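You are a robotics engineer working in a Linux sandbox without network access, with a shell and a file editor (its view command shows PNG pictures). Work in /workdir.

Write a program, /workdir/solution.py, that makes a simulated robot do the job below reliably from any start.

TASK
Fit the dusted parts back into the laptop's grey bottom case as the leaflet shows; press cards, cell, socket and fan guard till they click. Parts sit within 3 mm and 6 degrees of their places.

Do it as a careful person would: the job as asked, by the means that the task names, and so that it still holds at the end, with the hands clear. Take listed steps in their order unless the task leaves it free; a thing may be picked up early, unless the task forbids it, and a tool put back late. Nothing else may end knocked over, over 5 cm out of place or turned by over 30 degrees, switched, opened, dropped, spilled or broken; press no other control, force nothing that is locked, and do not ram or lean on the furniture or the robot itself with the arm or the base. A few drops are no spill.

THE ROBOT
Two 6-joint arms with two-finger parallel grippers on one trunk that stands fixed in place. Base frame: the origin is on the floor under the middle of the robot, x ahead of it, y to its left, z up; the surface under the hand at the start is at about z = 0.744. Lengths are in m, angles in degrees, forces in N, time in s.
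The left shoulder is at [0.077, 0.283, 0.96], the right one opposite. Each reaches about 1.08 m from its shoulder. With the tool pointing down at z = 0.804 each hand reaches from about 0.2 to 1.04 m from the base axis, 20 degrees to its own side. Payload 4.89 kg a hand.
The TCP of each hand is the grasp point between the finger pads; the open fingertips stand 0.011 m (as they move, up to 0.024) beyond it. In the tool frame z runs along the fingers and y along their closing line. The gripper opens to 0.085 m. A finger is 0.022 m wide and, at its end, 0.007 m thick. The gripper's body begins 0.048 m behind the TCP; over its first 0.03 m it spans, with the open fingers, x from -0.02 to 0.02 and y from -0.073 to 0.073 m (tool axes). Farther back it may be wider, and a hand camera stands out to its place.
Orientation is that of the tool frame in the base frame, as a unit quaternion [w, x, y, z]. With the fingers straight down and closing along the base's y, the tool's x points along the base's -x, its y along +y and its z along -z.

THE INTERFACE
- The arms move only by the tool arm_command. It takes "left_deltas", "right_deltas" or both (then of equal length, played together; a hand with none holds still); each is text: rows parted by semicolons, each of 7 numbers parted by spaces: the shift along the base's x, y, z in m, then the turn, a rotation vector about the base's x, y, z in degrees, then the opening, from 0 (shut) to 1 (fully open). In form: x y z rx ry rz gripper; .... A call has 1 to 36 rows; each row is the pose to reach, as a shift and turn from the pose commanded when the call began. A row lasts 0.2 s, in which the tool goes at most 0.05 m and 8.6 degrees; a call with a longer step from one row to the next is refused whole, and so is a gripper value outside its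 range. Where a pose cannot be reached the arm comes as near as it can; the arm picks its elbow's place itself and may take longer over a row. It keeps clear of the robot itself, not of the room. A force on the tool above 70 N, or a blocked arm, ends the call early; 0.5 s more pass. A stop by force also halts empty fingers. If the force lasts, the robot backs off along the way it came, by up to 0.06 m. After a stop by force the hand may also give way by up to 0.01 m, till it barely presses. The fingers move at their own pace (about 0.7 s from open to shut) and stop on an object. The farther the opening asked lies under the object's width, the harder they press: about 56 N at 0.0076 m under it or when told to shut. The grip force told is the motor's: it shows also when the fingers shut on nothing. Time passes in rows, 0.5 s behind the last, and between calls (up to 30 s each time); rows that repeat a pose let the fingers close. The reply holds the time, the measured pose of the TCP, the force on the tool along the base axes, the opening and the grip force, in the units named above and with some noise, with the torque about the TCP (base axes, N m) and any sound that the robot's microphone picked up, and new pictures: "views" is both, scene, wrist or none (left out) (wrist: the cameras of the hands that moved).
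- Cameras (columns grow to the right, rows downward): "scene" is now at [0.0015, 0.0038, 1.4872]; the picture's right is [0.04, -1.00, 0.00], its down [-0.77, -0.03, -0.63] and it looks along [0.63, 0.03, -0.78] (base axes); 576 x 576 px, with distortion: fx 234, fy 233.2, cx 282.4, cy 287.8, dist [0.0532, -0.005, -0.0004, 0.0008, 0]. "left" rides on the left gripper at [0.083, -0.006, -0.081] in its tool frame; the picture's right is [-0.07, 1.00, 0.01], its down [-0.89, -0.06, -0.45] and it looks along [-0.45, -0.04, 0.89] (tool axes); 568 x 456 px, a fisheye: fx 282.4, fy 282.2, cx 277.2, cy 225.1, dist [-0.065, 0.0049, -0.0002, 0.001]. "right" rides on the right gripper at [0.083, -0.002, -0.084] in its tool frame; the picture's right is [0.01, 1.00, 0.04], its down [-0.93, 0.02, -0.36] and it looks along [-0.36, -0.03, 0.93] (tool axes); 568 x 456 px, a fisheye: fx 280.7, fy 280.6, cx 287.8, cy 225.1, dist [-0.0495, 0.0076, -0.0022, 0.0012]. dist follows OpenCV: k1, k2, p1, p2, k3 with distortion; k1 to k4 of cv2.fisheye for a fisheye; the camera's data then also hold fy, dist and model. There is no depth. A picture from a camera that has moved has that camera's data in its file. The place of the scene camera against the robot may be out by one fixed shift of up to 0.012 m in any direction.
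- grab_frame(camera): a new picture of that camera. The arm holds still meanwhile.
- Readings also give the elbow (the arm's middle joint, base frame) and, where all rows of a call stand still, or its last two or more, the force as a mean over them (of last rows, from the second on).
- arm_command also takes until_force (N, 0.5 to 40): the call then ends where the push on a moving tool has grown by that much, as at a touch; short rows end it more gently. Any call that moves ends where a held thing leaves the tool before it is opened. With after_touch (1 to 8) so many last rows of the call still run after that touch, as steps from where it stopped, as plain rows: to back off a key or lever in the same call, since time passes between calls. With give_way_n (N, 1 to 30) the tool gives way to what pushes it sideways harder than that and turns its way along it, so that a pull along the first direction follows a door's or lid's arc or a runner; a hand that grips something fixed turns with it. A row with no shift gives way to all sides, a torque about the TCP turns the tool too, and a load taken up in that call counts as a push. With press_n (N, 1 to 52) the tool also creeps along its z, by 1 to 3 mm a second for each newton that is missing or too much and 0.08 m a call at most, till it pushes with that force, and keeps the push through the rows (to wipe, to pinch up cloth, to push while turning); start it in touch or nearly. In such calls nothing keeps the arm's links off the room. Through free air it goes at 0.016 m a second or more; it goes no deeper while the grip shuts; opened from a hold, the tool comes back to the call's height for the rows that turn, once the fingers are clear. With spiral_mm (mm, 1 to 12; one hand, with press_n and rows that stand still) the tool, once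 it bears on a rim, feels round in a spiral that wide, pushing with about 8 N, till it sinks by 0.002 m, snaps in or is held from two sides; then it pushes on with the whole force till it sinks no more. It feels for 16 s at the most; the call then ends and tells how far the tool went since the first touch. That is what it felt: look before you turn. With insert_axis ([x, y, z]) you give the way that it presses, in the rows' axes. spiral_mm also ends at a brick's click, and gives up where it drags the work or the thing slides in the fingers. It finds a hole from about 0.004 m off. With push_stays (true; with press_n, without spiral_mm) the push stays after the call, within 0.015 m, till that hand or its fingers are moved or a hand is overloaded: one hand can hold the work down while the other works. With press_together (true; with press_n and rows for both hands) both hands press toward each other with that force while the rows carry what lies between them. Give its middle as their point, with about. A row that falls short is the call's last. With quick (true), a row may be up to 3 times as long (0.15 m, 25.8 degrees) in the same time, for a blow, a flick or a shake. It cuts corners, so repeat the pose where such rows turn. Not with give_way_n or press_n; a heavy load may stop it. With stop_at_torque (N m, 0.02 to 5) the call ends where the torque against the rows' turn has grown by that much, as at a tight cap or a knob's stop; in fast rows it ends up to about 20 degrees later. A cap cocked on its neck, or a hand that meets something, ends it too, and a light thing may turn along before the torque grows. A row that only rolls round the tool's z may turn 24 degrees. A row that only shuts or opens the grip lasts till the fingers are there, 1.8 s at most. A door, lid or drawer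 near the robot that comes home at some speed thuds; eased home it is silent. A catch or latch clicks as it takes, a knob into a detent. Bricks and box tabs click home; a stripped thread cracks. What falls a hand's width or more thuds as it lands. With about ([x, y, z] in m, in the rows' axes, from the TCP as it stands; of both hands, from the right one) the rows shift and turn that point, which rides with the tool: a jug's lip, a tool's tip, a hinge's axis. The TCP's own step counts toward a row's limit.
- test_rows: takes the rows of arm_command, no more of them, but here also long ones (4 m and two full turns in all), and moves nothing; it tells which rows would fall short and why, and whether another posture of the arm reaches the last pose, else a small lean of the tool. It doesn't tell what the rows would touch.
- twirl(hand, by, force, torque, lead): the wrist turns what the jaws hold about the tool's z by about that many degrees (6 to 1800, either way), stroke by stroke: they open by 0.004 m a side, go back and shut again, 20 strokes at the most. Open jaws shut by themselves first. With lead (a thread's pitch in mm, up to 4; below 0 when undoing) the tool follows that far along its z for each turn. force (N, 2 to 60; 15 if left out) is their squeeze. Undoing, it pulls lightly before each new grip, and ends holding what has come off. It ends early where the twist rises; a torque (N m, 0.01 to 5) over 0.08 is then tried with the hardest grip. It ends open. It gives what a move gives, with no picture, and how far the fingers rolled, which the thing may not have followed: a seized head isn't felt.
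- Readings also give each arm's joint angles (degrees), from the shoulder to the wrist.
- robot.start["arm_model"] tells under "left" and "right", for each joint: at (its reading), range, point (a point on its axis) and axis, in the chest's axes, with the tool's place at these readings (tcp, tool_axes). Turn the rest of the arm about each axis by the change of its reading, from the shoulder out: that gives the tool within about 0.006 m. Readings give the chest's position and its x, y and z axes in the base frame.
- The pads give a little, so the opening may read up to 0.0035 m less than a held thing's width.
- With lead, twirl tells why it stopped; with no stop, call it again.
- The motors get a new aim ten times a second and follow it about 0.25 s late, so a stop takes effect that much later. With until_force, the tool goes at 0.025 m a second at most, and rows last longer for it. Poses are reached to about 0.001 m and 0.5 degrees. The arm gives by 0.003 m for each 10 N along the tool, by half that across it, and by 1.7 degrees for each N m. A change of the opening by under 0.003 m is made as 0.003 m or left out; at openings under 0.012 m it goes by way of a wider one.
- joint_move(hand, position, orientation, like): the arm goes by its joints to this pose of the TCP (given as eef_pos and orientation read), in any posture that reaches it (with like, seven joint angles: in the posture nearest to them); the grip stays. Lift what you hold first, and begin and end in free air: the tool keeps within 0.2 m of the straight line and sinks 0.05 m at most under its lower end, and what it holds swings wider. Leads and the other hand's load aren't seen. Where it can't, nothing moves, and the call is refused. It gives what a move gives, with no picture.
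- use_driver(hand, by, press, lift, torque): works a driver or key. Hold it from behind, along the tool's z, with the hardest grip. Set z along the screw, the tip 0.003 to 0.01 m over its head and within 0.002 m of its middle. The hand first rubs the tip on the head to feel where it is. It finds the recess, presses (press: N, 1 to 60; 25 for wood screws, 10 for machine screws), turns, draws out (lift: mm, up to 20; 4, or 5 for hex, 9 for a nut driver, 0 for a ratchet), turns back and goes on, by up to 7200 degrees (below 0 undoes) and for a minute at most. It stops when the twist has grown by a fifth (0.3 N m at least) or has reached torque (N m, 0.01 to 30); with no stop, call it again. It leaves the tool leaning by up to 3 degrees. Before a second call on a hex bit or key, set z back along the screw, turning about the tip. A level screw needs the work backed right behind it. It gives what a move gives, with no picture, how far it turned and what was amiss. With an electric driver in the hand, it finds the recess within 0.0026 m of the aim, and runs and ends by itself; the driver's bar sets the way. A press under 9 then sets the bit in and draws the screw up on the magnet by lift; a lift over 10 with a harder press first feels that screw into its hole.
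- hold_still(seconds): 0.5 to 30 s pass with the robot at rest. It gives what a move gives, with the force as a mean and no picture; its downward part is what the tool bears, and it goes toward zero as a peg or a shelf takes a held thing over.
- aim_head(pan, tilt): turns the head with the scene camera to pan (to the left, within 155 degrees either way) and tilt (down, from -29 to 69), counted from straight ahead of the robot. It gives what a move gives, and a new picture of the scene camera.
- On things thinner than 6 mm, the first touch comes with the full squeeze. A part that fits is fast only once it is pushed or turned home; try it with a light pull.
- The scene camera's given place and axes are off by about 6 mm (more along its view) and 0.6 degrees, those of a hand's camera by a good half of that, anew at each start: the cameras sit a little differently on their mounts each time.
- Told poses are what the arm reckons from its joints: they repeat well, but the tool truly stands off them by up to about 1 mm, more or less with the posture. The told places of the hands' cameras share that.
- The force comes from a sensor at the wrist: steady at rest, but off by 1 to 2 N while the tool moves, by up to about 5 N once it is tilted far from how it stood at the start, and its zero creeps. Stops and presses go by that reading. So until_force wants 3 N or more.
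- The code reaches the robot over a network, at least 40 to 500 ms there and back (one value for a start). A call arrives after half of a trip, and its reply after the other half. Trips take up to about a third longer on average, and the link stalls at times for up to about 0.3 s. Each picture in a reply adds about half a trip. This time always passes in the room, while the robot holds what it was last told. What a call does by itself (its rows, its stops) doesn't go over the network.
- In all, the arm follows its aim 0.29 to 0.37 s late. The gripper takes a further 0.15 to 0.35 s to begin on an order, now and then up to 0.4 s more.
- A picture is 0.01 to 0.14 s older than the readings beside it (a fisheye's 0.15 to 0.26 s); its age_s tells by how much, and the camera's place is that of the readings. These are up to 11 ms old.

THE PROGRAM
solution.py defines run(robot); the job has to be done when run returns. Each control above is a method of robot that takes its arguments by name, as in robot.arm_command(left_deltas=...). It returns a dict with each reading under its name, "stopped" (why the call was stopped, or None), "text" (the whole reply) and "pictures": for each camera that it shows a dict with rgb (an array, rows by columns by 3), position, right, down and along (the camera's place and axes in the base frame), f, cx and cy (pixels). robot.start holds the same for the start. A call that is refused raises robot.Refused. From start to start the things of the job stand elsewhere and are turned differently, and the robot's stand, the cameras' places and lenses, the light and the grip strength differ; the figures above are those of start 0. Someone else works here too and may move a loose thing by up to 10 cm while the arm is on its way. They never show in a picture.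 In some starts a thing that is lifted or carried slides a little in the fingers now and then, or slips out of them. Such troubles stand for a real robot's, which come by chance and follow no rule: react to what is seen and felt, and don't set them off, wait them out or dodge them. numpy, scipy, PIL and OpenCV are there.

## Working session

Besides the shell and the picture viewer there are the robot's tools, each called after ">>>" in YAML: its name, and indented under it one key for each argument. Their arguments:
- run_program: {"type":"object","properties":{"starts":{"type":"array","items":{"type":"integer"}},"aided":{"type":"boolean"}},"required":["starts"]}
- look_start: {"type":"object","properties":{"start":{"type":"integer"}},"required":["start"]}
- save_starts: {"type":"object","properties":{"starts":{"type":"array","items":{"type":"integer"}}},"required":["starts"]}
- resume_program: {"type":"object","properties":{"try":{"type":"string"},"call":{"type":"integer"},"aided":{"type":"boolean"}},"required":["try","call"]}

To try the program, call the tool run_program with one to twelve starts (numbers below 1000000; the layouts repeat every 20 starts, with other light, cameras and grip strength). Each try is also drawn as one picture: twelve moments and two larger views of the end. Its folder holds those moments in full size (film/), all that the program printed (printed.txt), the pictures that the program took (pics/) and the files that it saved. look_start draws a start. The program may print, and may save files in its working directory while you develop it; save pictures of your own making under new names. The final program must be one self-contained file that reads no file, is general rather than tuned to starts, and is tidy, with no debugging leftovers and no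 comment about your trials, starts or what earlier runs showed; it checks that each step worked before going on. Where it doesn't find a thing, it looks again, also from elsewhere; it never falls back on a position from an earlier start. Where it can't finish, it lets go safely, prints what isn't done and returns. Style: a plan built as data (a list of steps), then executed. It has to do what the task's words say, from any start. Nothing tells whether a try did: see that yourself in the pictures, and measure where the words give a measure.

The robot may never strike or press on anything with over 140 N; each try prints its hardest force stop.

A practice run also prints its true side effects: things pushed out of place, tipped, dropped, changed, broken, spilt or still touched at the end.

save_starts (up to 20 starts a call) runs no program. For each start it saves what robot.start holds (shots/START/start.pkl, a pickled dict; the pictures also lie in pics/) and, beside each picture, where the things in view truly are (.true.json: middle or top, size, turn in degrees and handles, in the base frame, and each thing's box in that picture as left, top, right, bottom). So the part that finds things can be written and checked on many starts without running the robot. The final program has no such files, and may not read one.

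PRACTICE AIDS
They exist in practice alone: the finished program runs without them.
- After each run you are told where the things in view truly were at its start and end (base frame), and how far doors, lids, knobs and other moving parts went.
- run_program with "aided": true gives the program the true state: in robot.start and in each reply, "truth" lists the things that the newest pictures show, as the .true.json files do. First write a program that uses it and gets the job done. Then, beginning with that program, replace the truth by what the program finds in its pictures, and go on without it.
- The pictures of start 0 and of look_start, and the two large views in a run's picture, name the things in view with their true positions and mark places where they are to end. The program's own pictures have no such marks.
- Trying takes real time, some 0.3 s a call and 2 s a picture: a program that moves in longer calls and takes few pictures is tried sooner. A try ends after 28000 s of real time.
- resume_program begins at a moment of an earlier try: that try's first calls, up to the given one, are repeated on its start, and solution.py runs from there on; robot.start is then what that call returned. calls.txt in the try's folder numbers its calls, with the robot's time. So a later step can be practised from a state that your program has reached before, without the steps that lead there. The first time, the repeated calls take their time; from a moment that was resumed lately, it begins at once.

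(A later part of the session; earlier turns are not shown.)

```bash
cd /workdir; ls; ls src dev runs; cat dev/mk.sh; wc -l src/*.py; cat src/p1_geom.py src/p2_model.py src/p2x_grip.py
```

```text
dev
lst.py
pics
runs
shots
solution.py
src
start0
v
dev:
ba.py
base0.py
c11.pkl
c11b.pkl
c4.py
cal4.pkl
cal7.pkl
dry.py
ex1.py
ex2.py
ex3.py
ex4.py
ex5.py
ex6.py
ex7.py
ex8.py
full.py
lg.py
lib.py
m1.py
m11.pkl
m2.py
m3.py
map7.pkl
mk.sh
mv.py
mv.sh
reach.py
rec.py
res.sh
sfm.py
sfm2.py
sfm2b.py
sfm3.py
show.py
src_v1
t1.py
t10.py
t11.py
t12.py
t13.py
t14.py
t15.py
t2.py
t3.py
t4.py
t5.py
t6.py
t7.py
t8.py
t9.py
vt.py
x.py

runs:
002_start1
004_start0
005_start0
006_start4
007_start7
008_start7
009_start4
010_start11
011_start21
011_start25
011_start32
012_start4
013_start4
014_start4
015_start4
016_start4
017_start1
017_start5
018_start4
019_start4
020_start4
021_start4

src:
p1_geom.py
p2_model.py
p2x_grip.py
p3_parts.py
p4_vision.py
p5_arm.py
p6_plan.py
p7_job.py
#!/bin/bash
# mk.sh extra.py -> solution.py
cd /workdir/src; cat p[1-9]*.py > ../solution.py; cd ../dev; for f in "$@"; do cat $f >> ../solution.py; done
   88 src/p1_geom.py
  141 src/p2_model.py
   84 src/p2x_grip.py
   87 src/p3_parts.py
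  285 src/p4_vision.py
  116 src/p5_arm.py
   40 src/p6_plan.py
  490 src/p7_job.py
 1331 total
"""Fits the parts of a stripped laptop back into its bottom case.

Every part is described as a few coloured solids. The hand cameras find a part by these colours and
measure its pose by these edges. PLAN lists the leaflet's steps; Job carries them out and checks each.
Lengths are in millimetres, angles in degrees, poses are 4 x 4 matrices.
"""
import copy
import itertools
from dataclasses import dataclass
from functools import cached_property, lru_cache

import cv2
import numpy as np
from scipy.optimize import least_squares
from scipy.spatial.transform import Rotation


# ---------------------------------------------------------------------------------------- geometry

def frame(x=0.0, y=0.0, z=0.0, yaw=0.0, pitch=0.0, roll=0.0):
    angles = np.radians([yaw, pitch, roll])
    (cy, cp, cr), (sy, sp, sr) = np.cos(angles), np.sin(angles)
    return np.array([[cy * cp, cy * sp * sr - sy * cr, cy * sp * cr + sy * sr, x],
                     [sy * cp, sy * sp * sr + cy * cr, sy * sp * cr - cy * sr, y],
                     [-sp, cp * sr, cp * cr, z], [0, 0, 0, 1]])


def nudge(change):
    """The poses for six-vectors of a shift and a rotation vector."""
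    change = np.array(change, float)
    pose = np.zeros(change.shape[:-1] + (4, 4))
    pose[..., :3, :3] = Rotation.from_rotvec(change[..., 3:], degrees=True).as_matrix()
    pose[..., :3, 3] = change[..., :3]
    pose[..., 3, 3] = 1
    return pose


def offset(origin, pose):
    """The six-vector that leads from one pose to another, in the axes of the first."""
    step = inv(origin) @ pose
    return np.r_[step[:3, 3], Rotation.from_matrix(step[:3, :3]).as_rotvec(degrees=True)]


def apply(pose, points):
    return np.asarray(points) @ np.swapaxes(pose[..., :3, :3], -1, -2) + (
        pose[:3, 3] if pose.ndim == 2 else pose[:, None, :3, 3])


def raised(pose, height):
    return frame(z=height) @ pose


def yaw_of(pose):
    return np.degrees(np.arctan2(-pose[0, 1], pose[1, 1]))


def tilt_of(pose):
    return np.degrees(np.arccos(min(1.0, abs(pose[2, 2]))))


def levelled(pose):
    return frame(*pose[:3, 3], yaw_of(pose))


def corners(middle, width, depth):
    return middle + np.array([(-1, -1, 0), (1, -1, 0), (1, 1, 0), (-1, 1, 0)]) * (width / 2, depth / 2, 0)


def wrap(angle):
    return (angle + 180) % 360 - 180


def norm(vectors):
    return np.linalg.norm(vectors, axis=-1)


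def unit(vectors):
    return vectors / (norm(vectors)[..., None] + 1e-12)


def cheapest(options):
    return min(options, key=lambda option: option[0])[1]


inv = np.linalg.inv
DOWN = frame(pitch=180)


# ------------------------------------------------------------------------------------------ shapes

COLOURS = {
    "any": (np.nan,) * 3, "black": (36, 36, 36), "dark": (62, 62, 62), "grey": (120, 120, 122),
    "steel": (165, 165, 165), "light": (185, 185, 185), "white": (220, 220, 215),
    "green": (58, 105, 58), "blue": (65, 110, 180), "red": (190, 60, 75), "gold": (200, 165, 85),
    "yellow": (215, 170, 45), "copper": (195, 130, 70), "tray": (85, 125, 170),
}
NAMES = list(COLOURS)
RGB = np.array(list(COLOURS.values()), np.float32)
FLANK_SHADE = np.array([0.85 if name in ("steel", "gold", "copper") else 0.5 for name in NAMES])


@dataclass
class Solid:
    """An upright prism over a convex outline that runs anticlockwise."""
    outline: np.ndarray
    bottom: float
    top: float
    colour: str
    sharp: bool = True


def prism(outline, z, colour, sharp=True):
    """z is (bottom, top), or one height for a flat mark."""
    bottom, top = z if np.ndim(z) else (z, z)
    return [Solid(np.array(outline, float), bottom, top, colour, sharp)]


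def box(x, y, width, depth, z, colour, sharp=True):
    """Boxes at every pairing of the x and y given."""
    rim = corners(0, width, depth)[:, :2]
    return [prism(rim + at, z, colour, sharp)[0] for at in itertools.product(np.ravel(x), np.ravel(y))]


def disc(x, y, diameter, z, colour, sharp=True):
    count = int(np.clip(diameter * 1.2, 8, 32))
    angles = np.arange(count) * 2 * np.pi / count
    rim = np.c_[np.cos(angles), np.sin(angles)] * diameter / 2 / np.cos(np.pi / count)
    return [prism(rim + at, z, colour, sharp)[0] for at in itertools.product(np.ravel(x), np.ravel(y))]


def bar(start, end, width, z, colour):
    start, end = np.array(start, float), np.array(end, float)
    side = unit(end - start)[::-1] * (-width / 2, width / 2)
    return prism([start - side, end - side, end + side, start + side], z, colour)


def brackets(x, y, width, depth, leg, z, colour, wall=2.0):
    """Four corner brackets round a part of this width and depth."""
    width, depth, sides = width + 0.8, depth + 0.8, np.array([-0.5, 0.5])
    return (box(x + sides * (width + wall), y + sides * (depth + wall - leg), wall, leg + wall, z, colour, False)
            + box(x + sides * (width - leg), y + sides * (depth + wall), leg, wall, z, colour, False))


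class Shape:
    """A rigid thing made of solids, with its origin under its middle. It looks the same from above in folds turns."""

    def __init__(self, name, *groups, folds=1):
        self.name, self.folds = name, folds
        self.solids = [solid for group in groups for solid in group]
        self.colour = np.array([NAMES.index(solid.colour) for solid in self.solids])
        self.top = np.array([solid.top + 1e-3 * (n + 1) for n, solid in enumerate(self.solids)])
        rims = np.vstack([solid.outline for solid in self.solids])
        self.low, self.high = rims.min(0), rims.max(0)
        self.radius = norm(rims).max()
        self.height = self.top.max()
        self.hull = np.array(list(itertools.product(*zip((*self.low, 0), (*self.high, self.height)))))
        self.extent = np.hypot(self.radius, max(self.height, *(-solid.bottom for solid in self.solids)))
        planes, self.first_plane, edges = [], [], []
        spacing = np.clip(self.radius / 18, 1.5, 4.5)
        for n, solid in enumerate(self.solids):
            self.first_plane.append(len(planes))
            planes += [(0, 0, 1, self.top[n]), (0, 0, -1, -solid.bottom)]
            for start, end in zip(solid.outline, np.roll(solid.outline, -1, 0)):
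                way = unit(end - start)
                planes.append((way[1], -way[0], 0, way[1] * start[0] - way[0] * start[1]))
                count = max(1, round(norm(end - start) / spacing))
                edges += [(*(start + (end - start) * (k + 0.5) / count), solid.top, *way, 0, n)
                          for k in range(count) if solid.sharp]
        self.planes = np.array(planes, np.float32)
        edges = np.reshape(edges, (-1, 7))
        self.edge_points, self.edge_ways, self.edge_solid = edges[:, :3], edges[:, 3:6], edges[:, 6].astype(int)

    def cast(self, eye, points):
        """For rays from the eye through the points: how far they get, and the solid they meet (or -1)."""
        slope = self.planes[:, :3] @ np.float32(unit(points - eye)).T + np.float32(1e-12)
        cross = np.float32(self.planes[:, 3] - self.planes[:, :3] @ eye)[:, None] / slope
        spans = list(zip(self.first_plane, self.first_plane[1:] + [len(slope)]))
        entries, exits = np.where(slope < 0, cross, 0), np.where(slope > 0, cross, np.inf)
        enter = np.array([entries[a:b].max(0) for a, b in spans])
        leave = np.array([exits[a:b].min(0) for a, b in spans])
        enter[enter > leave] = np.inf
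        depth = enter.min(0)
        return depth, np.where(np.isfinite(depth), enter.argmin(0), -1)

    def edges_seen(self, eye, among):
        """The edge samples that show from the eye, and the change of colour across each (NaN: unknown)."""
        points, solids = self.edge_points[among], self.edge_solid[among]
        across = unit(np.cross(points - eye, self.edge_ways[among]))
        shows, shades, colours = False, [], []
        for side in (-0.35, 0.35):
            depth, solid = self.cast(eye, points + side * across)
            depth = np.where(solid < 0, 0, depth)
            shows = shows | ((solid == solids) & (abs(depth - norm(points - eye)) < 1.5))
            flank = eye[2] + depth * unit(points + side * across - eye)[:, 2] < self.top[solid] - 0.02
            colours.append(np.where(solid < 0, 0, self.colour[solid]))
            shades.append(RGB[colours[-1]] * np.where(flank, FLANK_SHADE[colours[-1]], 1)[:, None])
        change = shades[1] - shades[0]
        shows &= ~(norm(change) < 5) & (colours[0] + colours[1] > 0)
        return among[shows], across[shows], change[shows]

    @cached_property
    def outline(self):
        """A few plain edge samples of the view from above."""
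        among, _, change = self.edges_seen(np.array([0, 0, 30 * self.radius]), np.arange(len(self.edge_solid)))
        among = among[~(norm(change) < 60)]
        return np.random.default_rng(0).permutation(among)[:int(40 + self.radius)]

    @cached_property
    def patches(self):
        """Points on the upper faces and their colours; small patches get more than their share."""
        rng = np.random.default_rng(0)
        eye = np.array([0, 0, 30 * self.radius])
        aims = np.c_[rng.uniform(self.low, self.high, (3000, 2)), np.zeros(3000)]
        depth, solid = self.cast(eye, aims)
        colour = np.where(solid < 0, 0, self.colour[solid])
        for shift in ((0.8, 0.8, 0), (-0.8, -0.8, 0)):
            beside = self.cast(eye, aims + shift)[1]
            colour[(beside < 0) | (self.colour[beside] != colour)] = 0
        chosen = np.concatenate([np.flatnonzero(colour == c)[:round(np.sqrt((colour == c).mean()) * (25 + self.radius / 2))]
                                 for c in range(1, len(NAMES))])
        return eye + depth[chosen, None] * unit(aims[chosen] - eye), colour[chosen]

    @cached_property
    def surround(self):
        """Points on a ring just outside the shape."""
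        ring = corners((*(self.low + self.high) / 2, 0), *self.high - self.low + 9)
        return np.linspace(ring, np.roll(ring, 1, 0), 5, endpoint=False).reshape(-1, 3)


# ------------------------------------------------------------------------------------------- grips

WIDE = 85.0
FINGER_WIDTH = 22.0
FINGER_GAP = 6.0        # how much wider than a part the fingers open
EDGE_LEAN = 24          # the fingers' ends are bevelled, so thin edges are taken with a corner of the pads


def fingertip(opening):
    """How far the fingertips stand beyond the TCP."""
    return np.sqrt(57.5 ** 2 - (opening / 2 - 5.5) ** 2) - 33


def gripper_shape(opening):
    """What the fingers hide, in the tool frame."""
    tip, sides = fingertip(opening), np.array([-1, 1])
    return Shape("gripper", box(0, sides * (opening / 2 + 7.5), 24, 16, (tip - 45, tip + 1), "any", False),
                 box(0, sides * (opening / 2 + 19), 42, 42, (-75, tip - 38), "any", False),
                 box(0, 0, 44, 120, (-75, -38), "any", False))


@lru_cache
def finger_room(width):
    """Points round the room that the fingers need to open and shut on this width, in the tool frame."""
    across = np.linspace(-FINGER_WIDTH / 2, FINGER_WIDTH / 2, 10)
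    points = []
    for out in np.arange(1.2, 14 + FINGER_GAP / 2, 2.2):
        end = fingertip(width) - 4 * (out > 7.1 + FINGER_GAP / 2)
        rim = [(x, end) for x in across] + [(x, end - up) for x in across[[0, -1]] for up in range(3, 19, 3)]
        points += [(x, side * (width / 2 + out), z) for x, z in rim for side in (-1, 1)]
    return np.array(points)


@dataclass(frozen=True)
class Grip:
    """Two faces of a part that the fingers can pinch, or a place to press on, in the part's axes."""
    at: tuple               # the middle between the faces' upper edges
    across: float           # the heading of the closing line
    width: float = 0.0
    bite: float = 0.0       # how far the fingertips go below the upper edges
    play: float = 0.0       # how far the fingers may go along the faces
    cost: float = 0.0
    lean: float = 0.0       # the lean that suits it best

    def depth(self, lean):
        """How far the fingers' lowest corner goes below the upper edges."""
        return self.bite + min(FINGER_WIDTH / 2 * np.sin(np.radians(abs(lean))), self.bite / 4)

    def spare_depth(self, lean):
        """How much higher the fingers may stop and still hold."""
        return self.depth(lean) - np.interp(abs(lean), (12, 20), (2.9, 1.2))

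    def tool(self, lean=0, slide=0.0, cant=0):
        """The tool's pose. It leans about the closing line, slides along the faces and cants across them."""
        angle, depth = np.radians(abs(lean)), self.depth(lean)
        along, rise = FINGER_WIDTH / 2 * np.cos(angle), FINGER_WIDTH / 2 * np.sin(angle)
        overhang = max(0.0, along - 0.4 * depth / (np.tan(angle) + 1e-9))
        return (frame(*self.at, self.across - 90, 0, cant) @ frame(slide + np.sign(lean) * overhang, 0, rise - depth, 0, -lean)
                @ DOWN @ frame(z=-fingertip(self.width)))


def by_edges(width, depth, top, costs=(0, 0), play=0.25):
    """The two grips on a thin plate."""
    return (Grip((0, 0, top), 0, width, 3.1, play * depth, costs[0], EDGE_LEAN),
            Grip((0, 0, top), 90, depth, 3.1, play * width, costs[1], EDGE_LEAN))


def on_top(top, opening=0.0):
    return Grip((0, 0, top), 0, opening), Grip((0, 0, top), 90, opening)


class Part(Shape):
    """A shape to be handled.

    press tells where to push it till it clicks. mark holds points of a light patch on the one side that
    tells its like turns apart. fallen holds the shapes that it shows when it lies on another face; each
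    of these comes nearer to upright when it is rolled about its x by roll.
    """

    def __init__(self, name, *groups, grips, folds=1, press=(), mark=None, fallen=(), roll=0):
        super().__init__(name, *groups, folds=folds)
        self.grips, self.press, self.mark, self.fallen, self.roll = grips, press, mark, fallen, roll
```

```bash
cd /workdir; cat src/p3_parts.py src/p6_plan.py
```

```text
# ------------------------------------------------------------------------------------------- parts

def pins(places, z):
    return [solid for x, y in places for solid in disc(x, y, 8.9, (0, z), "light") + disc(x, y, 3, (z, 8), "gold", False)]


def eyelets(places):
    return [solid for x, y in places for solid in disc(x, y, 9, 1.6, "gold") + disc(x, y, 4.3, 1.6, "any")]


def card_slot(x, y, width, depth):
    return (box(x, y, width - 4.4, depth - 6.3, (1.6, 3.6), "dark")
            + box(x, y - depth / 2 - 2.3, width - 10, 4, (1.6, 4.2), "white")
            + brackets(x, y, width, depth, 5, (1.6, 6.2), "white"))


TABLE_TOP, TRAY_FLOOR, TRAY_RIM, FOAM_TOP = -10.5, -4.5, -1.5, 5.0      # over the case's floor
TRAY = Shape("tray", box(-5, -42, 840, 340, 0, "tray"), box(0, 0, 330, 228, 0, "grey"))
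CASE = Shape(
    "case", box(0, 0, 400, 300, TRAY_FLOOR, "tray", False), box(0, 0, 325.8, 223.8, (TRAY_FLOOR, 0), "grey"),
    box((-164, 164), 0, 2.2, 228, (TRAY_FLOOR, 7), "grey"), box(0, (-113, 113), 330, 2.2, (TRAY_FLOOR, 7), "grey"),
    box((-68, -43, 12, 52, 92), (15, 75), 9.8, 21.8, (0, 2.1), "light"), box(148, 36, 9.8, 21.8, (0, 2.1), "light"),
    box(-124, 98, 57.7, 11.7, (0, 1.1), "light"), box(range(-154, -92, 4), 109.5, 2.2, 3, 0.1, "black"),
    pins([(-75, 97), (99, 62), (-38, 1), (127, 12), (127, 60)], 2.1),
    box(-54, -17.5, 26, 5, (0, 4), "white"), box(50.5, -50, 5, 42, (0, 4), "black"))
FITTINGS = Shape(
    "fittings", box(-5, -42, 840, 340, TRAY_FLOOR, "tray"), brackets(0, 0, 330, 228, 30, 3, "white", wall=4),
    box((-423, 413), -42, 5, 340, TRAY_RIM, "tray"), box(-5, (-210, 126), 840, 5, TRAY_RIM, "tray"),
    *[brackets(*bay, 5, "grey") for bay in ((-124, 52, 54, 54, 10), (141, 93, 18, 14, 5), (-54, -49, 200, 54, 10),
                                            (105, -50, 100, 70, 10), (-112, -97, 56, 16, 5), (112, -99, 56, 16, 5))])

MAINBOARD = Part(
    "mainboard", box(0, 0, 190, 110, (0, 1.6), "green"), eyelets([(-87, 47), (87, 12), (-50, -49)]),
    box(-55, 22, 35.9, 35.9, (1.6, 3.6), "white"), brackets(-55, 22, 35, 35, 7.5, (1.6, 7), "white"),
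    disc(-55, (-4, 48), 6.7, (1.6, 7.6), "gold"), disc(-55, (-4, 48), 3, (7.6, 15), "steel", False),
    card_slot(22, 32, 68, 30), card_slot(22, -24, 68, 30), card_slot(-72, -32, 30, 27), card_slot(79, -24, 22, 42),
    disc(79, 37, 23, (1.6, 3.2), "dark"), brackets(79, 37, 20, 20, 4.5, (1.6, 6), "dark"),
    box(-32, -30, 18, 26, (1.6, 10), "dark", False), box(np.linspace(-40.4, -23.6, 7), -30, 1.2, 26, (10, 12.4), "steel"),
    grips=(Grip((-32, -30, 12.4), 90, 26, 7.5), Grip((-32, -30, 12.4), 0, 18, 5, cost=8)))
PROCESSOR = Part(
    "processor", box(0, 0, 35, 35, (0, 3), "green"), box(0, 0, 14.8, 10.9, (3, 3.8), "steel"),
    prism([(-17, -17), (-10.2, -17), (-17, -10.2)], 3.1, "yellow"), grips=by_edges(35, 35, 3))
FAN = Part(
    "fan", box(0, 0, 54, 54, (0, 9.5), "dark"), disc(0, 0, 47.5, 9.5, "black"),
    disc(0, 0, 18.3, 9.5, "grey"), disc(0, 0, 13.7, 9.5, "light"), folds=4, mark=np.linspace((-20, 27, 6), (20, 27, 6), 21),
    grips=(Grip((0, 0, 9.5), 90, 54, 5.5, play=10), Grip((0, 0, 9.5), 0, 54, 5, play=10, cost=4)))
GUARD = Part(
    "fan guard", box(0, 0, 58, 58, (4, 5), "steel"), disc(0, 0, 33.3, 5, "any"), folds=4, press=on_top(5, 38),
    grips=(Grip((0, 0, 5), 90, 58, 5, play=10), Grip((0, 0, 5), 0, 58, 4.7, play=10, cost=4)))
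PIPE_BENDS = [(-62.6, 25), (-1.5, 25), (8, 19.5), (16.3, 3.3), (25.5, -1), (56.3, -1)]
PIPE = Part(
    "heat pipe", box(-34.3, 25, 57.7, 13.9, (0, 10.4), "any", False),
    box(46.4, -1, 12.1, 61.8, (8.8, 9.8), "steel"), disc(46.4, (-27, 25), 4.5, 9.8, "any"),
    box(46.4, -1, 29.9, 29.9, (8.8, 10.4), "copper"),
    *[bar(start, end, 8, (10.4, 12.5), "copper") for start, end in zip(PIPE_BENDS, PIPE_BENDS[1:])],
    grips=(Grip((-22, 25, 10.4), 90, 14, 4.7, play=8), Grip((46.4, -1, 9.8), 90, 62, 5, play=4, cost=8)))
MEMORY = Part(
    "memory card", box(0, 0, 68, 30, (0, 2), "blue"), box(0, -13.45, 63, 3, 2, "gold"),
    box((-24, -9, 9, 24), 2, 11.3, 13.3, (2, 2.4), "black"), grips=by_edges(68, 30, 2, (8, 0)), press=on_top(2.4))
CELL = Part(
    "cell", disc(0, 0, 19.6, (0, 3), "steel"), disc(0, 0, 2, 3, "dark", False), folds=24,
    grips=by_edges(20, 20, 3, play=0)[:1], press=on_top(3))
FLASH = Part(
    "flash card", box(0, 0, 22, 42, (0, 2), "black"), box(0, -19.4, 18, 3, 2, "gold"), box(0, 8, 15, 17, (2, 3), "white"),
    grips=by_edges(22, 42, 2), press=on_top(3))
WIRELESS = Part(
    "wireless card", box(0, 0, 30, 27, (0, 2), "red"), box(0, -12, 26, 3, 2, "gold"), box(0, 2, 22, 17, (2, 3), "steel"),
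    grips=by_edges(30, 27, 2), press=on_top(3))
SOCKET = Part(
    "socket", box(-6, 0, 6, 13.9, (0, 12), "yellow"), box(3, 0, 12, 14, (0, 12), "steel"), press=on_top(12),
    grips=(Grip((0, 0, 12), 0, 18, 6, play=7), Grip((0, 0, 12), 90, 14, 6, play=7, cost=4)))
PORTS = Part(
    "port board", box(0, 0, 36, 62, (0, 1.6), "green"), eyelets([(-10, -24), (-10, 24)]),
    box(9, (-11, 11), 16.9, 13.9, (1.6, 9.1), "steel"),
    grips=(Grip((9, 0, 9.1), 90, 36, 5.5), Grip((9, 0, 9.1), 0, 17, 5, cost=5)))
DISK = Part(
    "disk", box(2.5, 0, 95, 69.8, (0, 7), "light"), box(-47.5, 0, 5, 69.8, (0, 7), "dark"),
    box(28.2, -19.9, 8, 8, 7, "dark"), box(0, 0, 3.7, 25.8, (7, 18.8), "blue"), grips=(Grip((0, 0, 18.8), 0, 4, 8),))
BATTERY = Part(
    "battery", box(0, 0, 199.6, 53.6, (0, 11.5), "black"), box(-48, -2, 80.2, 36.2, 12.2, "white"),
    box(0, 24.9, 24.1, 4.6, 12.2, "gold"), grips=(Grip((0, 0, 11.5), 90, 54, 6.5, play=24),))
SPEAKER = Part(
    "speaker", box(0, 0, 55.5, 15.5, (0, 10), "black"), box(0, 0, 30.1, 11.1, (10, 10.5), "grey"),
    disc((-22, 22), 0, 6.6, (10, 10.5), "blue"), folds=2,
    grips=(Grip((0, 0, 10), 0, 56, 5, play=7), Grip((0, 0, 10), 90, 16, 4.5, play=14, cost=8)))


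# -------------------------------------------------------------------------------------------- plan

@dataclass(frozen=True)
class Step:
    part: Part
    host: Shape
    seat: tuple             # where the part's origin belongs on the host
    slack: float = 3.2      # if it stands higher than this, it has come down on a pin or a bracket

    @property
    def in_case(self):
        return (PLAN[0].in_case if self.host is MAINBOARD else np.eye(4)) @ frame(*self.seat)

    def sits(self, pose, seat, leeway=1.0):
        """Whether the part at this pose is down in the seat."""
        off, hull = offset(seat, pose), self.part.hull
        high = (apply(inv(seat) @ pose, hull) - hull)[:, 2].max()
        return max(norm(off[:2]) / 2.2, abs(off[5]) * (self.part.folds < 8) / 4.5, high / self.slack) < leeway


PLAN = [
    Step(MAINBOARD, CASE, (12, 50, 2.1)),
    Step(PROCESSOR, MAINBOARD, (-55, 22, 3.6), slack=2.6),
    Step(FAN, CASE, (-124, 52, 0.5)),
    Step(GUARD, CASE, (-124, 52, 6.5)),
    Step(PIPE, MAINBOARD, (-101.4, 23, -1)),
    Step(MEMORY, MAINBOARD, (22, 32, 3.6)),
    Step(MEMORY, MAINBOARD, (22, -24, 3.6)),
    Step(CELL, MAINBOARD, (79, 37, 3.2)),
    Step(FLASH, MAINBOARD, (79, -24, 3.6)),
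    Step(WIRELESS, MAINBOARD, (-72, -32, 3.6)),
    Step(SOCKET, CASE, (141, 93, 0)),
    Step(PORTS, CASE, (137, 36, 2.1)),
    Step(DISK, CASE, (105, -50, 0)),
    Step(BATTERY, CASE, (-54, -49, 0)),
    Step(SPEAKER, CASE, (-112, -97, 0.6)),
    Step(SPEAKER, CASE, (112, -99, 0.6)),
]
```

```bash
cd /workdir; cat src/p7_job.py
```

```text
# --------------------------------------------------------------------------------------------- job

ATTEMPTS = 10
CLEARANCE = 27.0                # the height over the case's floor at which things are carried
STOPOVER = (-22, -57, 0)        # a flat place in the case, to take a new grip on a part
CALIBRATION_VIEWS = [(40, 22, 250, 0), (120, -8, 230, -70), (120, 22, 290, -40), (40, -8, 290, -80),
                     (-40, 22, 220, -70), (-120, -8, 290, -40), (-120, 22, 230, -40), (-40, -8, 250, 0)]
SIDE_VIEWS = [(65, 0, 0), (40, 45, 0), (40, -45, 0), (0, 55, 0), (0, -55, 0), (-45, 0, 0)]
FEELERS = [(0, 0)] + [(1.3 * np.cos(angle), 1.3 * np.sin(angle)) for angle in np.radians([0, 120, 240, 60, 180, 300])]


class Ground:
    """How high things stand on the bench, as far as that is known."""
    PITCH, REACH = 0.5, 700

    def __init__(self, case, fitted):
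        self.case = case
        self.heights = np.full((int(2 * self.REACH / self.PITCH) + 1,) * 2, TABLE_TOP, np.float32)
        things = [(FITTINGS, np.eye(4)), (CASE, np.eye(4)), *((step.part, step.in_case) for step in fitted)]
        tops = [apply(pose, np.insert(solid.outline, 2, solid.top, 1)) for shape, pose in things for solid in shape.solids]
        for top in sorted(tops, key=lambda top: top[0, 2]):
            cv2.fillConvexPoly(self.heights, self.cells(top), top[0, 2])

    def cells(self, places):
        return np.int32((np.clip(places[..., :2], -self.REACH, self.REACH) + self.REACH) / self.PITCH + 0.5)

    def at(self, places):
        cells = self.cells(places)
        return self.heights[cells[..., 1], cells[..., 0]]

    def overlap(self, points):
        """How far the points have to rise to be clear of everything."""
        places = apply(inv(self.case), points)
        return max(0.0, np.max(self.at(places) - places[:, 2]))

    def add_foam(self, sighting):
        """Takes whatever else shows on the tray round a part for one of the foam blocks."""
        x, y, z = (inv(self.case) @ sighting.pose)[:3, 3]
        places = level_grid(frame(x, y, z), min(2 * sighting.part.radius + 40, 130), 1)
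        points, picture = apply(self.case, places.reshape(-1, 3)), sighting.picture
        strange = likeness(picture.tones(points), NAMES.index("tray"), shade=0.9) < 0.45
        strange[strange] = picture.shows(points[strange], [(sighting.part, sighting.pose)])
        strange = cv2.morphologyEx(np.uint8(strange).reshape(places.shape[:2]), cv2.MORPH_OPEN, np.ones((3, 3)))
        for cell in self.cells(places[(strange > 0) & (self.at(places) == TRAY_FLOOR)]):
            cv2.circle(self.heights, cell, 1, z if 0 < z < FOAM_TOP else FOAM_TOP, -1)


@dataclass
class Sighting:
    part: Part
    pose: np.ndarray
    picture: Picture


@dataclass
class Hold:
    """One way for an arm to hold a part on its way to a goal."""
    arm: Arm
    grip: Grip
    lean: float
    taking: np.ndarray      # the tool's pose on the part as it lies
    carrying: np.ndarray    # the same once the fingers have turned the part square to them
    goal: np.ndarray
    stand: float            # how high over the goal the fingers will come down on something


class Job:
    def __init__(self, robot):
        self.robot = robot
        self.arms = [Arm(robot, "left"), Arm(robot, "right")]
        self.case = None
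        self.views = {}
        self.done = []
        self.last_seen = None   # where the part in work was last
        self.snags = []         # tool poses that didn't work out for it

    # Moving about

    def use(self, arm):
        if arm is not self.arm:
            self.arm.park()
            self.arm = arm
            self.case[2, 3] = arm.floor or self.case[2, 3]

    def intrusion(self, points):
        """How far the points reach into the room that the leaflet may take behind the case."""
        _, back, up = apply(inv(self.case), points).T
        return max(0.0, np.max(back - 145 - 0.55 * up))

    def aloft(self, pose, hull, least=0.0):
        return raised(pose, max(least, self.case[2, 3] + CLEARANCE - apply(pose, hull)[:, 2].min()))

    def travel(self, target, hull, **options):
        """Takes the hand to a pose, over the parts and in front of the leaflet."""
        arm, poses = self.arm, []
        ends = self.aloft(arm.pose, hull), self.aloft(target, hull)
        route = arm.path(*ends, 0.9 * options.get("stride", 45))
        allowances = np.linspace(*(self.intrusion(apply(end, hull)) for end in ends), len(route) + 1)
        for pose, allowed in zip(route[:-1], allowances[1:]):
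            pose = frame(*self.case[:3, 1] * min(0, allowed - self.intrusion(apply(pose, hull)))) @ self.aloft(pose, hull)
            inward = unit((arm.base - pose[:3, 3]) * (1, 1, 0))
            poses.append(frame(*inward * max(0, 5 - arm.posture(pose)[0]) * 1.2) @ pose)
        stopped = arm.move(ends[0], *poses, ends[1], target, **options)
        if stopped:
            raise Trouble(stopped)
        if norm(offset(target, arm.pose)) > 12:
            self.snags.append(target)
            raise Trouble("the arm didn't get there")

    def look(self, spot, height, turn=None, lean=0, slant=10):
        """A picture from this high over a spot. At turn 0 the camera is on the robot's side of the hand."""
        arm, hull = self.arm, self.arm.hull(WIDE)
        twist = twist_and_swing(arm.pose)[0] if turn is None else yaw_of(self.case) + 90 + turn
        options = [(stray + 3 * self.intrusion(apply(pose, hull)), pose)
                   for pose, stray in arm.viewpoints(spot, height, twist, lean, slant) if arm.reaches(pose, 15)]
        if not options:
            raise Trouble(f"the {arm.side} camera can't get there")
        self.travel(cheapest(options), hull, opening=WIDE, rest=3)
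        return arm.picture()

    def approach(self, goal, hull, **options):
        """Ends above the goal, with one picture from there and one from beside it."""
        over, pictures = self.aloft(goal, hull, 18), []
        sides = [frame(*apply(frame(yaw=twist_and_swing(over)[0]), shift)) @ over for shift in SIDE_VIEWS]
        beside = min(sides, key=lambda pose: self.intrusion(apply(pose, hull)) + 1e3 * (not self.arm.reaches(pose)))
        for pose in (beside, over):
            self.travel(pose, hull, rest=3, **options)
            pictures.append(self.arm.picture())
        return pictures

    # Finding things

    def seat(self, step, pictures, covers=()):
        """Where the part belongs, by pictures of its host. The case may have slid since it was last seen."""
        known = self.case @ step.in_case @ inv(frame(*step.seat))
        covers = [*covers, *((other.part, self.case @ other.in_case) for other in self.done if other.part is not step.host)]
        doubt = 3, 3, 0.1, 0.02, 0.02, 1.5
        seen, score, _ = fit(step.host, known, pictures, doubt, 8, covers)
        if score < 0.45:
            seen, score, _ = best_fit(fit(step.host, known @ frame(x, y), pictures, doubt, 10, covers)
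                                      for x, y in itertools.product((0, -7, 7), repeat=2))
        if score < 0.3:
            raise Trouble(f"the {step.host.name} isn't where it was")
        x, y, _, _, _, turn = offset(self.case, seen @ inv(known) @ self.case)
        self.case = self.case @ frame(x, y, 0, turn)
        return seen @ frame(*step.seat)

    def survey(self, arm, wider=0):
        self.use(arm)
        side = -np.sign(arm.base[1])
        self.views[arm] = [self.look(apply(self.case, (side * x, y, 0)), 230, 0, slant=5)
                           for x, y in ((80, 50), (80, -150 - wider), (330 + wider, -150 - wider), (330 + wider, 50))]
        return self.views[arm]

    def find_tray(self):
        for pan in (None, 0, 30, -30):
            reply = self.robot.start if pan is None else self.robot.aim_head(pan=pan, tilt=42)
            scene = Picture(reply["pictures"]["scene"], Lens())
            score, pose = Overview([scene], frame(800, 0, 750, -90), (1500, 800), 6).search(TRAY)[0]
            if score > 0.4:
                return pose
        raise Trouble("the tray isn't to be seen")

    def prepare(self):
        """Finds the case, and learns how each hand's camera sits."""
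        self.case = self.find_tray()
        for arm in self.arms[::-1]:
            side = -np.sign(arm.base[1])
            pictures = self.survey(arm) + [self.look(apply(self.case, (side * x, y, 10)), 160, turn, lean, 10 + lean)
                                           for turn, lean, x, y in CALIBRATION_VIEWS]
            calibrate(pictures, apply(self.case, (side * 250, -40, 10)), 340, 0.55)
            grey = np.median(pictures[0].flattened(level_grid(self.case, 150, 4))[0], (0, 1))
            arm.lens.gain = np.float32(grey.mean() / grey)
            self.find_case(pictures[:2])

    def find_case(self, pictures):
        """Measures the case, then touches its floor to tie the camera's heights to the fingertips."""
        arm = self.arm
        found = Overview(pictures, self.case, (480, 380), 2).search(CASE)
        rough = next((pose for _, pose in found if abs(wrap(yaw_of(pose) - yaw_of(self.case))) < 30), self.case)
        self.case, score, _ = best_fit(fit(CASE, raised(rough, height), pictures, (5, 5, 8, 0.02, 0.02, 2), 10)
                                       for height in range(-20, 21, 8))
        if score < 0.35:
            raise Trouble("the case isn't to be seen")
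        touch = Grip((-20, -55, 0), 0, 30).tool()
        pictures = pictures[:1] + self.approach(self.case @ touch, arm.hull(30), opening=30)
        self.case = levelled(fit(CASE, self.case, pictures, (3, 3, 3, 0.02, 0.02, 1))[0])
        arm.move(raised(self.case @ touch, 5))
        if arm.move(raised(self.case @ touch, -4), stride=0.8, until_force=3):
            error = np.clip((arm.pose - self.case @ touch)[2, 3], -2, 2)
            arm.lens.mount = frame(*pictures[-1].told[2, :3] * error) @ arm.lens.mount
            self.case = raised(self.case, error)
        arm.floor = self.case[2, 3]

    def candidates(self, step, faces, overview, count):
        """The likeliest (face, pose) of the part, other than where something else is already fitted."""
        taken = [self.case @ other.in_case for other in self.done if other.seat[:2] != step.seat[:2]]
        found = [(score, face, pose) for face in faces for score, pose in overview.search(face, count + 4)
                 if all(norm((pose - place)[:2, 3]) > 10 for place in taken)]
        return [entry[1:] for entry in sorted(found, key=lambda entry: -entry[0])[:count]]

    def inspect(self, step, faces, place):
        """Takes a close look for the part round this place. Gives a Sighting, or None."""
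        size, spot = step.part.radius, np.r_[place[:2, 3], self.case[2, 3] + 6]
        self.use(min(self.arms, key=lambda arm: norm(arm.base - spot) - 150 * (arm is self.arm)))
        pictures = [self.look(spot, 130 + 0.7 * size, slant=slant) for slant in (3, 28)]
        overview = Overview(pictures, frame(*spot), 2 * size + 130, np.clip(size / 35, 0.8, 2))
        best, sighting = np.interp(size, (10, 12, 45, 65), (0.68, 0.54, 0.5, 0.42)), None
        for face, rough in (entry for face in faces for entry in self.candidates(step, [face], overview, 3)):
            pose, edges, _ = measure(face, rough, pictures)
            score = edges * np.sqrt(colour_match(face, pose, pictures))
            if score > best and pose[2, 3] > self.case[2, 3] + TABLE_TOP - 3.5:
                best, sighting = score, Sighting(face, pose, pictures[0])
        if sighting and sighting.part.mark is not None:
            sighting.pose = self.way_round(sighting.part, sighting.pose)
        return sighting

    def way_round(self, part, pose):
        """Looks at the part's sides from two opposite corners for its mark."""
        corner = (yaw_of(pose) - yaw_of(self.case)) % 90
        pictures = [self.look(pose[:3, 3], 140, corner + turn, slant=42) for turn in (45, -135)]

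        def lightness(option):
            points = apply(option, part.mark)
            picture = max(pictures, key=lambda picture: unit(picture.eye - points.mean(0)) @ option[:3, 1])
            return np.percentile(picture.tones(points)[:, 0], 30)

        return max((pose @ frame(yaw=360 * n / part.folds) for n in range(part.folds)), key=lightness)

    def places_to_look(self, step):
        """Where the part may be, the likeliest first, each with the faces that it may show there."""
        upright, every = [step.part], [step.part, *step.part.fallen]
        if self.last_seen is not None:
            yield every, self.last_seen
            spot = np.r_[self.last_seen[:2, 3], self.case[2, 3] + 6]
            nearby = Overview([self.look(spot, 240, slant=0)], frame(*spot), 420, 1.3)
            yield from ((every, pose) for _, pose in self.candidates(step, every, nearby, 3))
        for wider, faces, count in ((None, upright, 2), (0, upright, 3), (None, every, 3), (90, every, 5)):
            if wider is not None:
                for arm in sorted(self.arms, key=lambda arm: arm is not self.arm):
                    self.survey(arm, wider)
            bench = Overview(sum(self.views.values(), []), self.case @ frame(0, -40, 6), (1140, 570), 1.5)
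            faces = faces if self.last_seen is None else every
            yield from ((faces, pose) for _, pose in self.candidates(step, faces, bench, count))

    def find(self, step):
        for faces, place in self.places_to_look(step):
            sighting = self.inspect(step, faces, place)
            if sighting:
                self.last_seen = sighting.pose
                return sighting
        return None

    # Choosing a hold

    def awkwardness(self, arm, tool, opening):
        """What speaks against working with the tool at this pose; infinite if the arm can't."""
        camera_height = apply(tool, arm.camera)[2] - self.case[2, 3]
        if camera_height < 48 or tool[2, 2] > -0.28 or not arm.reaches(raised(tool, 30)):
            return np.inf
        cost = max(0, 100 - camera_height) / 2 + self.intrusion(apply(tool, arm.hull(opening))) / 3
        for snag in self.snags:
            apart, leaned = norm((tool - snag)[:2, 3]), norm((tool - snag)[:3, 2])
            if apart < 40 and abs(tool[:3, 1] @ snag[:3, 1]) > 0.9:
                cost += 10 + 40 * np.exp(-(apart / 7) ** 2 - (leaned / 0.3) ** 2)
        return cost

    def best_hold(self, sighting, goal, ground, lowest=np.inf):
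        """The hold that best suits both where the part lies and the goal, as (cost, hold), if it costs under lowest."""
        part, pose, best = sighting.part, sighting.pose, None
        turns = range(0, 360, 360 // part.folds) if part.mark is None else [0]
        ways = [(grip.cost + 0.7 * max(abs(lean) - grip.lean, 3 * (grip.lean - abs(lean))) + 6 * abs(cant) + 5 * abs(share),
                 grip, lean, share * grip.play, cant)
                for grip in part.grips for lean in range(-48, 49, 4) for cant in (0, -3, 3, -6, 6)
                for share in ((0, -0.5, 0.5, -1, 1) if grip.play else (0,))]
        for least, grip, lean, slide, cant in sorted(ways, key=lambda way: way[0]):
            if least >= lowest:
                break
            room, square, canted = finger_room(grip.width), grip.tool(lean, slide), grip.tool(lean, slide, cant)
            stand = ground.overlap(apply(goal @ square, room))
            for taking in (frame(yaw=turn) @ canted for turn in turns):
                short = ground.overlap(apply(pose @ taking, room))
                cramped = least + 5 * stand + 8 * short + 70 * (short > grip.spare_depth(lean) - 0.3)
                for arm, flip in itertools.product(self.arms, (frame(), frame(yaw=180))) if cramped < lowest else ():
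                    ends = pose @ taking @ flip, goal @ square @ flip
                    cost = cramped + 3 * (arm is not self.arm) + sum(self.awkwardness(arm, end, grip.width) for end in ends)
                    if cost < lowest:
                        cost += (norm(arm.way(arm.pose, ends[0])[1]) + norm(arm.way(*ends)[1])) / 100
                    if cost < lowest:
                        best, lowest = Hold(arm, grip, lean, taking @ flip, square @ flip, goal, stand), cost
        return lowest, best

    def choose(self, sighting, seat):
        """How to take the part: to its seat if that goes well, else to the stopover, rolling it if it has fallen over."""
        part, ground = sighting.part, Ground(self.case, self.done)
        ground.add_foam(sighting)
        cost, hold = (np.inf, None) if part.roll else self.best_hold(sighting, seat, ground)
        if part.roll or norm((apply(self.case, STOPOVER) - sighting.pose[:3, 3])[:2]) > 20:
            cost -= 50
            for yaw in (0, 180, 90, -90) if part.roll else (0,):
                stopover = self.case @ frame(*STOPOVER, yaw, 0, part.roll)
                stopover = raised(stopover, ground.overlap(apply(stopover, part.hull)))
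                cost, other = self.best_hold(sighting, stopover, ground, cost)
                hold = other or hold
        if hold is None:
            raise Trouble("it is out of reach")
        return hold

    # Handling a part

    def pick(self, sighting, hold):
        """Grips the part and lifts it. Gives its pose on the tool."""
        arm, width, pose = hold.arm, hold.grip.width, sighting.pose
        self.use(arm)
        pictures = self.approach(pose @ hold.taking, arm.hull(width + FINGER_GAP), opening=width + FINGER_GAP)
        pose, score, _ = fit(sighting.part, pose, pictures, (1.5, 1.5, 1, 0.7, 0.7, 3), 7)
        if score < 0.45:
            raise Trouble("it has been moved")
        goal = pose @ hold.taking
        self.snags.append(goal)
        arm.move(pose @ raised(hold.taking, 14))
        for _ in range(3):
            if arm.move(goal, stride=2.5, until_force=4) or (arm.pose - goal)[2, 3] < 0.6:
                break
        if (arm.pose - goal)[2, 3] > hold.grip.spare_depth(hold.lean):
            raise Trouble("something is in the fingers' way")
        arm.move(opening=width - 7)
        if not (arm.holding and -3.6 < arm.width - width < 1.5):
            raise Trouble("the fingers missed it")
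        error = offset(goal, arm.pose) * (1, 0, 1, 0, 1, 0)
        if arm.move(raised(arm.pose, 15), stride=5, until_force=15) or not arm.holding:
            raise Trouble("it didn't come up")
        self.snags.pop()
        return inv(hold.carrying @ nudge(error))

    def in_hand(self, part, hold, held, pictures):
        """The part's pose on the tool. It may have slid, sunk or swung between the fingers."""
        def doubt(slide, sink, swing):
            if part.radius > 60:
                return 3, 3, 3, 4, 4, 3
            return (0.2, slide, sink, swing, 0.7, 0.7) if hold.grip.across == 0 else (slide, 0.2, sink, 0.7, swing, 0.7)

        pictures = [picture.in_tool_frame() for picture in pictures]
        pose, score, count = fit(part, held, pictures, doubt(1, 0.2, 1.5), 6)
        if score < 0.5 or norm(offset(held, pose) / (1, 1, 1, 2, 2, 2)) > 1:
            tip = frame(z=fingertip(hold.grip.width))
            slips = [tip @ frame(x, 0, z, 0, swing) @ inv(tip) for x in (0, -4, 4) for z in (0, 2) for swing in (0, -12, 12)]
            other = best_fit(fit(part, slip @ held, pictures, doubt(3, 1.5, 6), 8) for slip in slips)
            pose, score, count = other if other[1] > score + 0.06 else (pose, score, count)
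        if score < 0.3 and count > 50:
            raise Trouble("it has shifted in the fingers")
        return pose

    def lower(self, goal):
        """Comes straight down towards the goal till something is touched. Tells how high over it that was."""
        if not self.arm.move(raised(goal, 10), stride=5, until_force=6):
            self.arm.move(raised(goal, -3), stride=1.3, until_force=4)
        return (self.arm.pose - goal)[2, 3]

    def place(self, step, hold, held, hull):
        """Sets the part into its seat, feeling round for it where it comes down on a pin or bracket."""
        arm, stops = hold.arm, []
        for feelers in (FEELERS[:1], FEELERS):
            pictures = self.approach(self.case @ step.in_case @ inv(held), hull, stride=30)
            held = self.in_hand(step.part, hold, held, pictures)
            for picture in pictures:
                picture.riders.append((step.part, held))
            goal = self.seat(step, pictures) @ inv(held)
            for shift in feelers:
                height = self.lower(frame(*shift) @ goal)
                if height < max(step.slack, hold.stand + 1.5) or not arm.holding:
                    return
                stops.append((height, frame(*shift) @ goal))
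                arm.move(raised(arm.pose, 4))
        self.lower(cheapest(stops))

    def set_down(self):
        """Lowers what the hand holds till it is borne by something."""
        arm = self.arm
        if arm.holding:
            arm.move(raised(arm.pose, self.case[2, 3] + TABLE_TOP - arm.pose[2, 3]), stride=2, until_force=4)

    def let_go(self):
        self.arm.move(opening=self.arm.width + 4)
        self.arm.move(raised(self.arm.pose, 18), stride=6)

    def transfer(self, step, sighting):
        """Moves the part. If it went to its seat, gives the tool's pose on it, else None."""
        seat = self.case @ step.in_case
        hold = self.choose(sighting, seat)
        held = self.pick(sighting, hold)
        hull = np.vstack([hold.arm.hull(hold.grip.width), apply(held, sighting.part.hull)])
        for arm in self.arms:
            arm.clicked = False
        try:
            if hold.goal is seat:
                self.place(step, hold, held, hull)
            else:
                self.travel(self.aloft(hold.goal @ inv(held), hull), hull, stride=30)
                self.set_down()
        finally:
            self.last_seen = hold.arm.pose @ held
        self.let_go()
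        return hold.carrying if hold.goal is seat else None

    def check(self, step, tool):
        """Looks at the part in its seat. Gives its pose and the seat's."""
        part, expected = step.part, self.case @ step.in_case
        pictures = self.approach(expected @ tool, self.arm.hull(WIDE), opening=WIDE)
        seat = self.seat(step, pictures, [(part, expected)])
        pose, score, _ = fit(part, seat, pictures, (3, 3, 3, 3, 3, 4), 7)
        if score < 0.5:
            pose, score, _ = measure(part, seat, pictures)
        if score < 0.42:
            raise Trouble("it isn't in its seat")
        return pose, seat

    def press(self, part, pose):
        """Pushes down on the part, harder bit by bit, till it clicks."""
        options = []
        for arm, grip, flip, lean in itertools.product(self.arms, part.press, (0, 180), range(-20, 21, 4)):
            goal = levelled(pose) @ grip.tool(lean) @ frame(yaw=flip)
            effort = abs(lean) + 8 * (arm is not self.arm) + norm(arm.way(arm.pose, goal)[1]) / 100
            options.append((effort + self.awkwardness(arm, goal, grip.width) / 2, (arm, grip, goal)))
        arm, grip, goal = cheapest(options)
        self.use(arm)
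        self.travel(raised(goal, 6), arm.hull(grip.width), opening=grip.width, rest=2)
        arm.move(raised(goal, -3), stride=2, until_force=4)
        pushed = np.zeros(3)
        while not arm.clicked and arm.force[2] < 55 and pushed[2] > -40:
            push = np.r_[np.clip(arm.force[:2] * 0.15, -1, 1), -3 if arm.force[2] < 42 else -1.5]
            pushed += push
            stopped = arm.move(frame(*push) @ arm.pose)
            if stopped and "left the tool" not in stopped:
                break
        arm.move(frame(*-pushed) @ arm.pose, frame(*-pushed) @ raised(arm.pose, 12), stride=8)

    def clicked(self):
        return any(arm.clicked for arm in self.arms)

    def finish(self, step, tool):
        """Checks the part in its seat, and presses it home if it is one that clicks."""
        if step.part.press and self.clicked():
            return
        pose, seat = self.check(step, tool)
        if not step.sits(pose, seat, 1.5 if step.part.press else 1):
            raise Trouble("it doesn't sit right")
        if step.part.press:
            self.press(step.part, pose)
            if not self.clicked():
                raise Trouble("it didn't click")

    def attempt(self, step, sighting):
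        """One go at bringing the part home. Tells whether it is."""
        upright = sighting.part is step.part
        if upright and not step.part.press and step.sits(sighting.pose, self.case @ step.in_case):
            return True
        tool = self.transfer(step, sighting)
        if tool is not None:
            self.finish(step, tool)
        return tool is not None

    def carry_out(self, step):
        self.last_seen, self.snags = None, []
        for _ in range(ATTEMPTS):
            try:
                sighting = self.find(step)
                if sighting is None:
                    print(f"The {step.part.name} isn't to be seen.")
                    break
                if self.attempt(step, sighting):
                    self.done.append(step)
                    return
            except Trouble as trouble:
                print(f"The {step.part.name}: {trouble}.")
                self.set_down()
                self.let_go()
        raise Trouble(f"the {step.part.name} couldn't be fitted")


def run(robot):
    job = Job(robot)
    try:
        job.prepare()
        for step in PLAN:
            job.carry_out(step)
    except Trouble as trouble:
        print(f"Stopped: {trouble}. Not fitted:", ", ".join(step.part.name for step in PLAN if step not in job.done))
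    job.arm.park()
```

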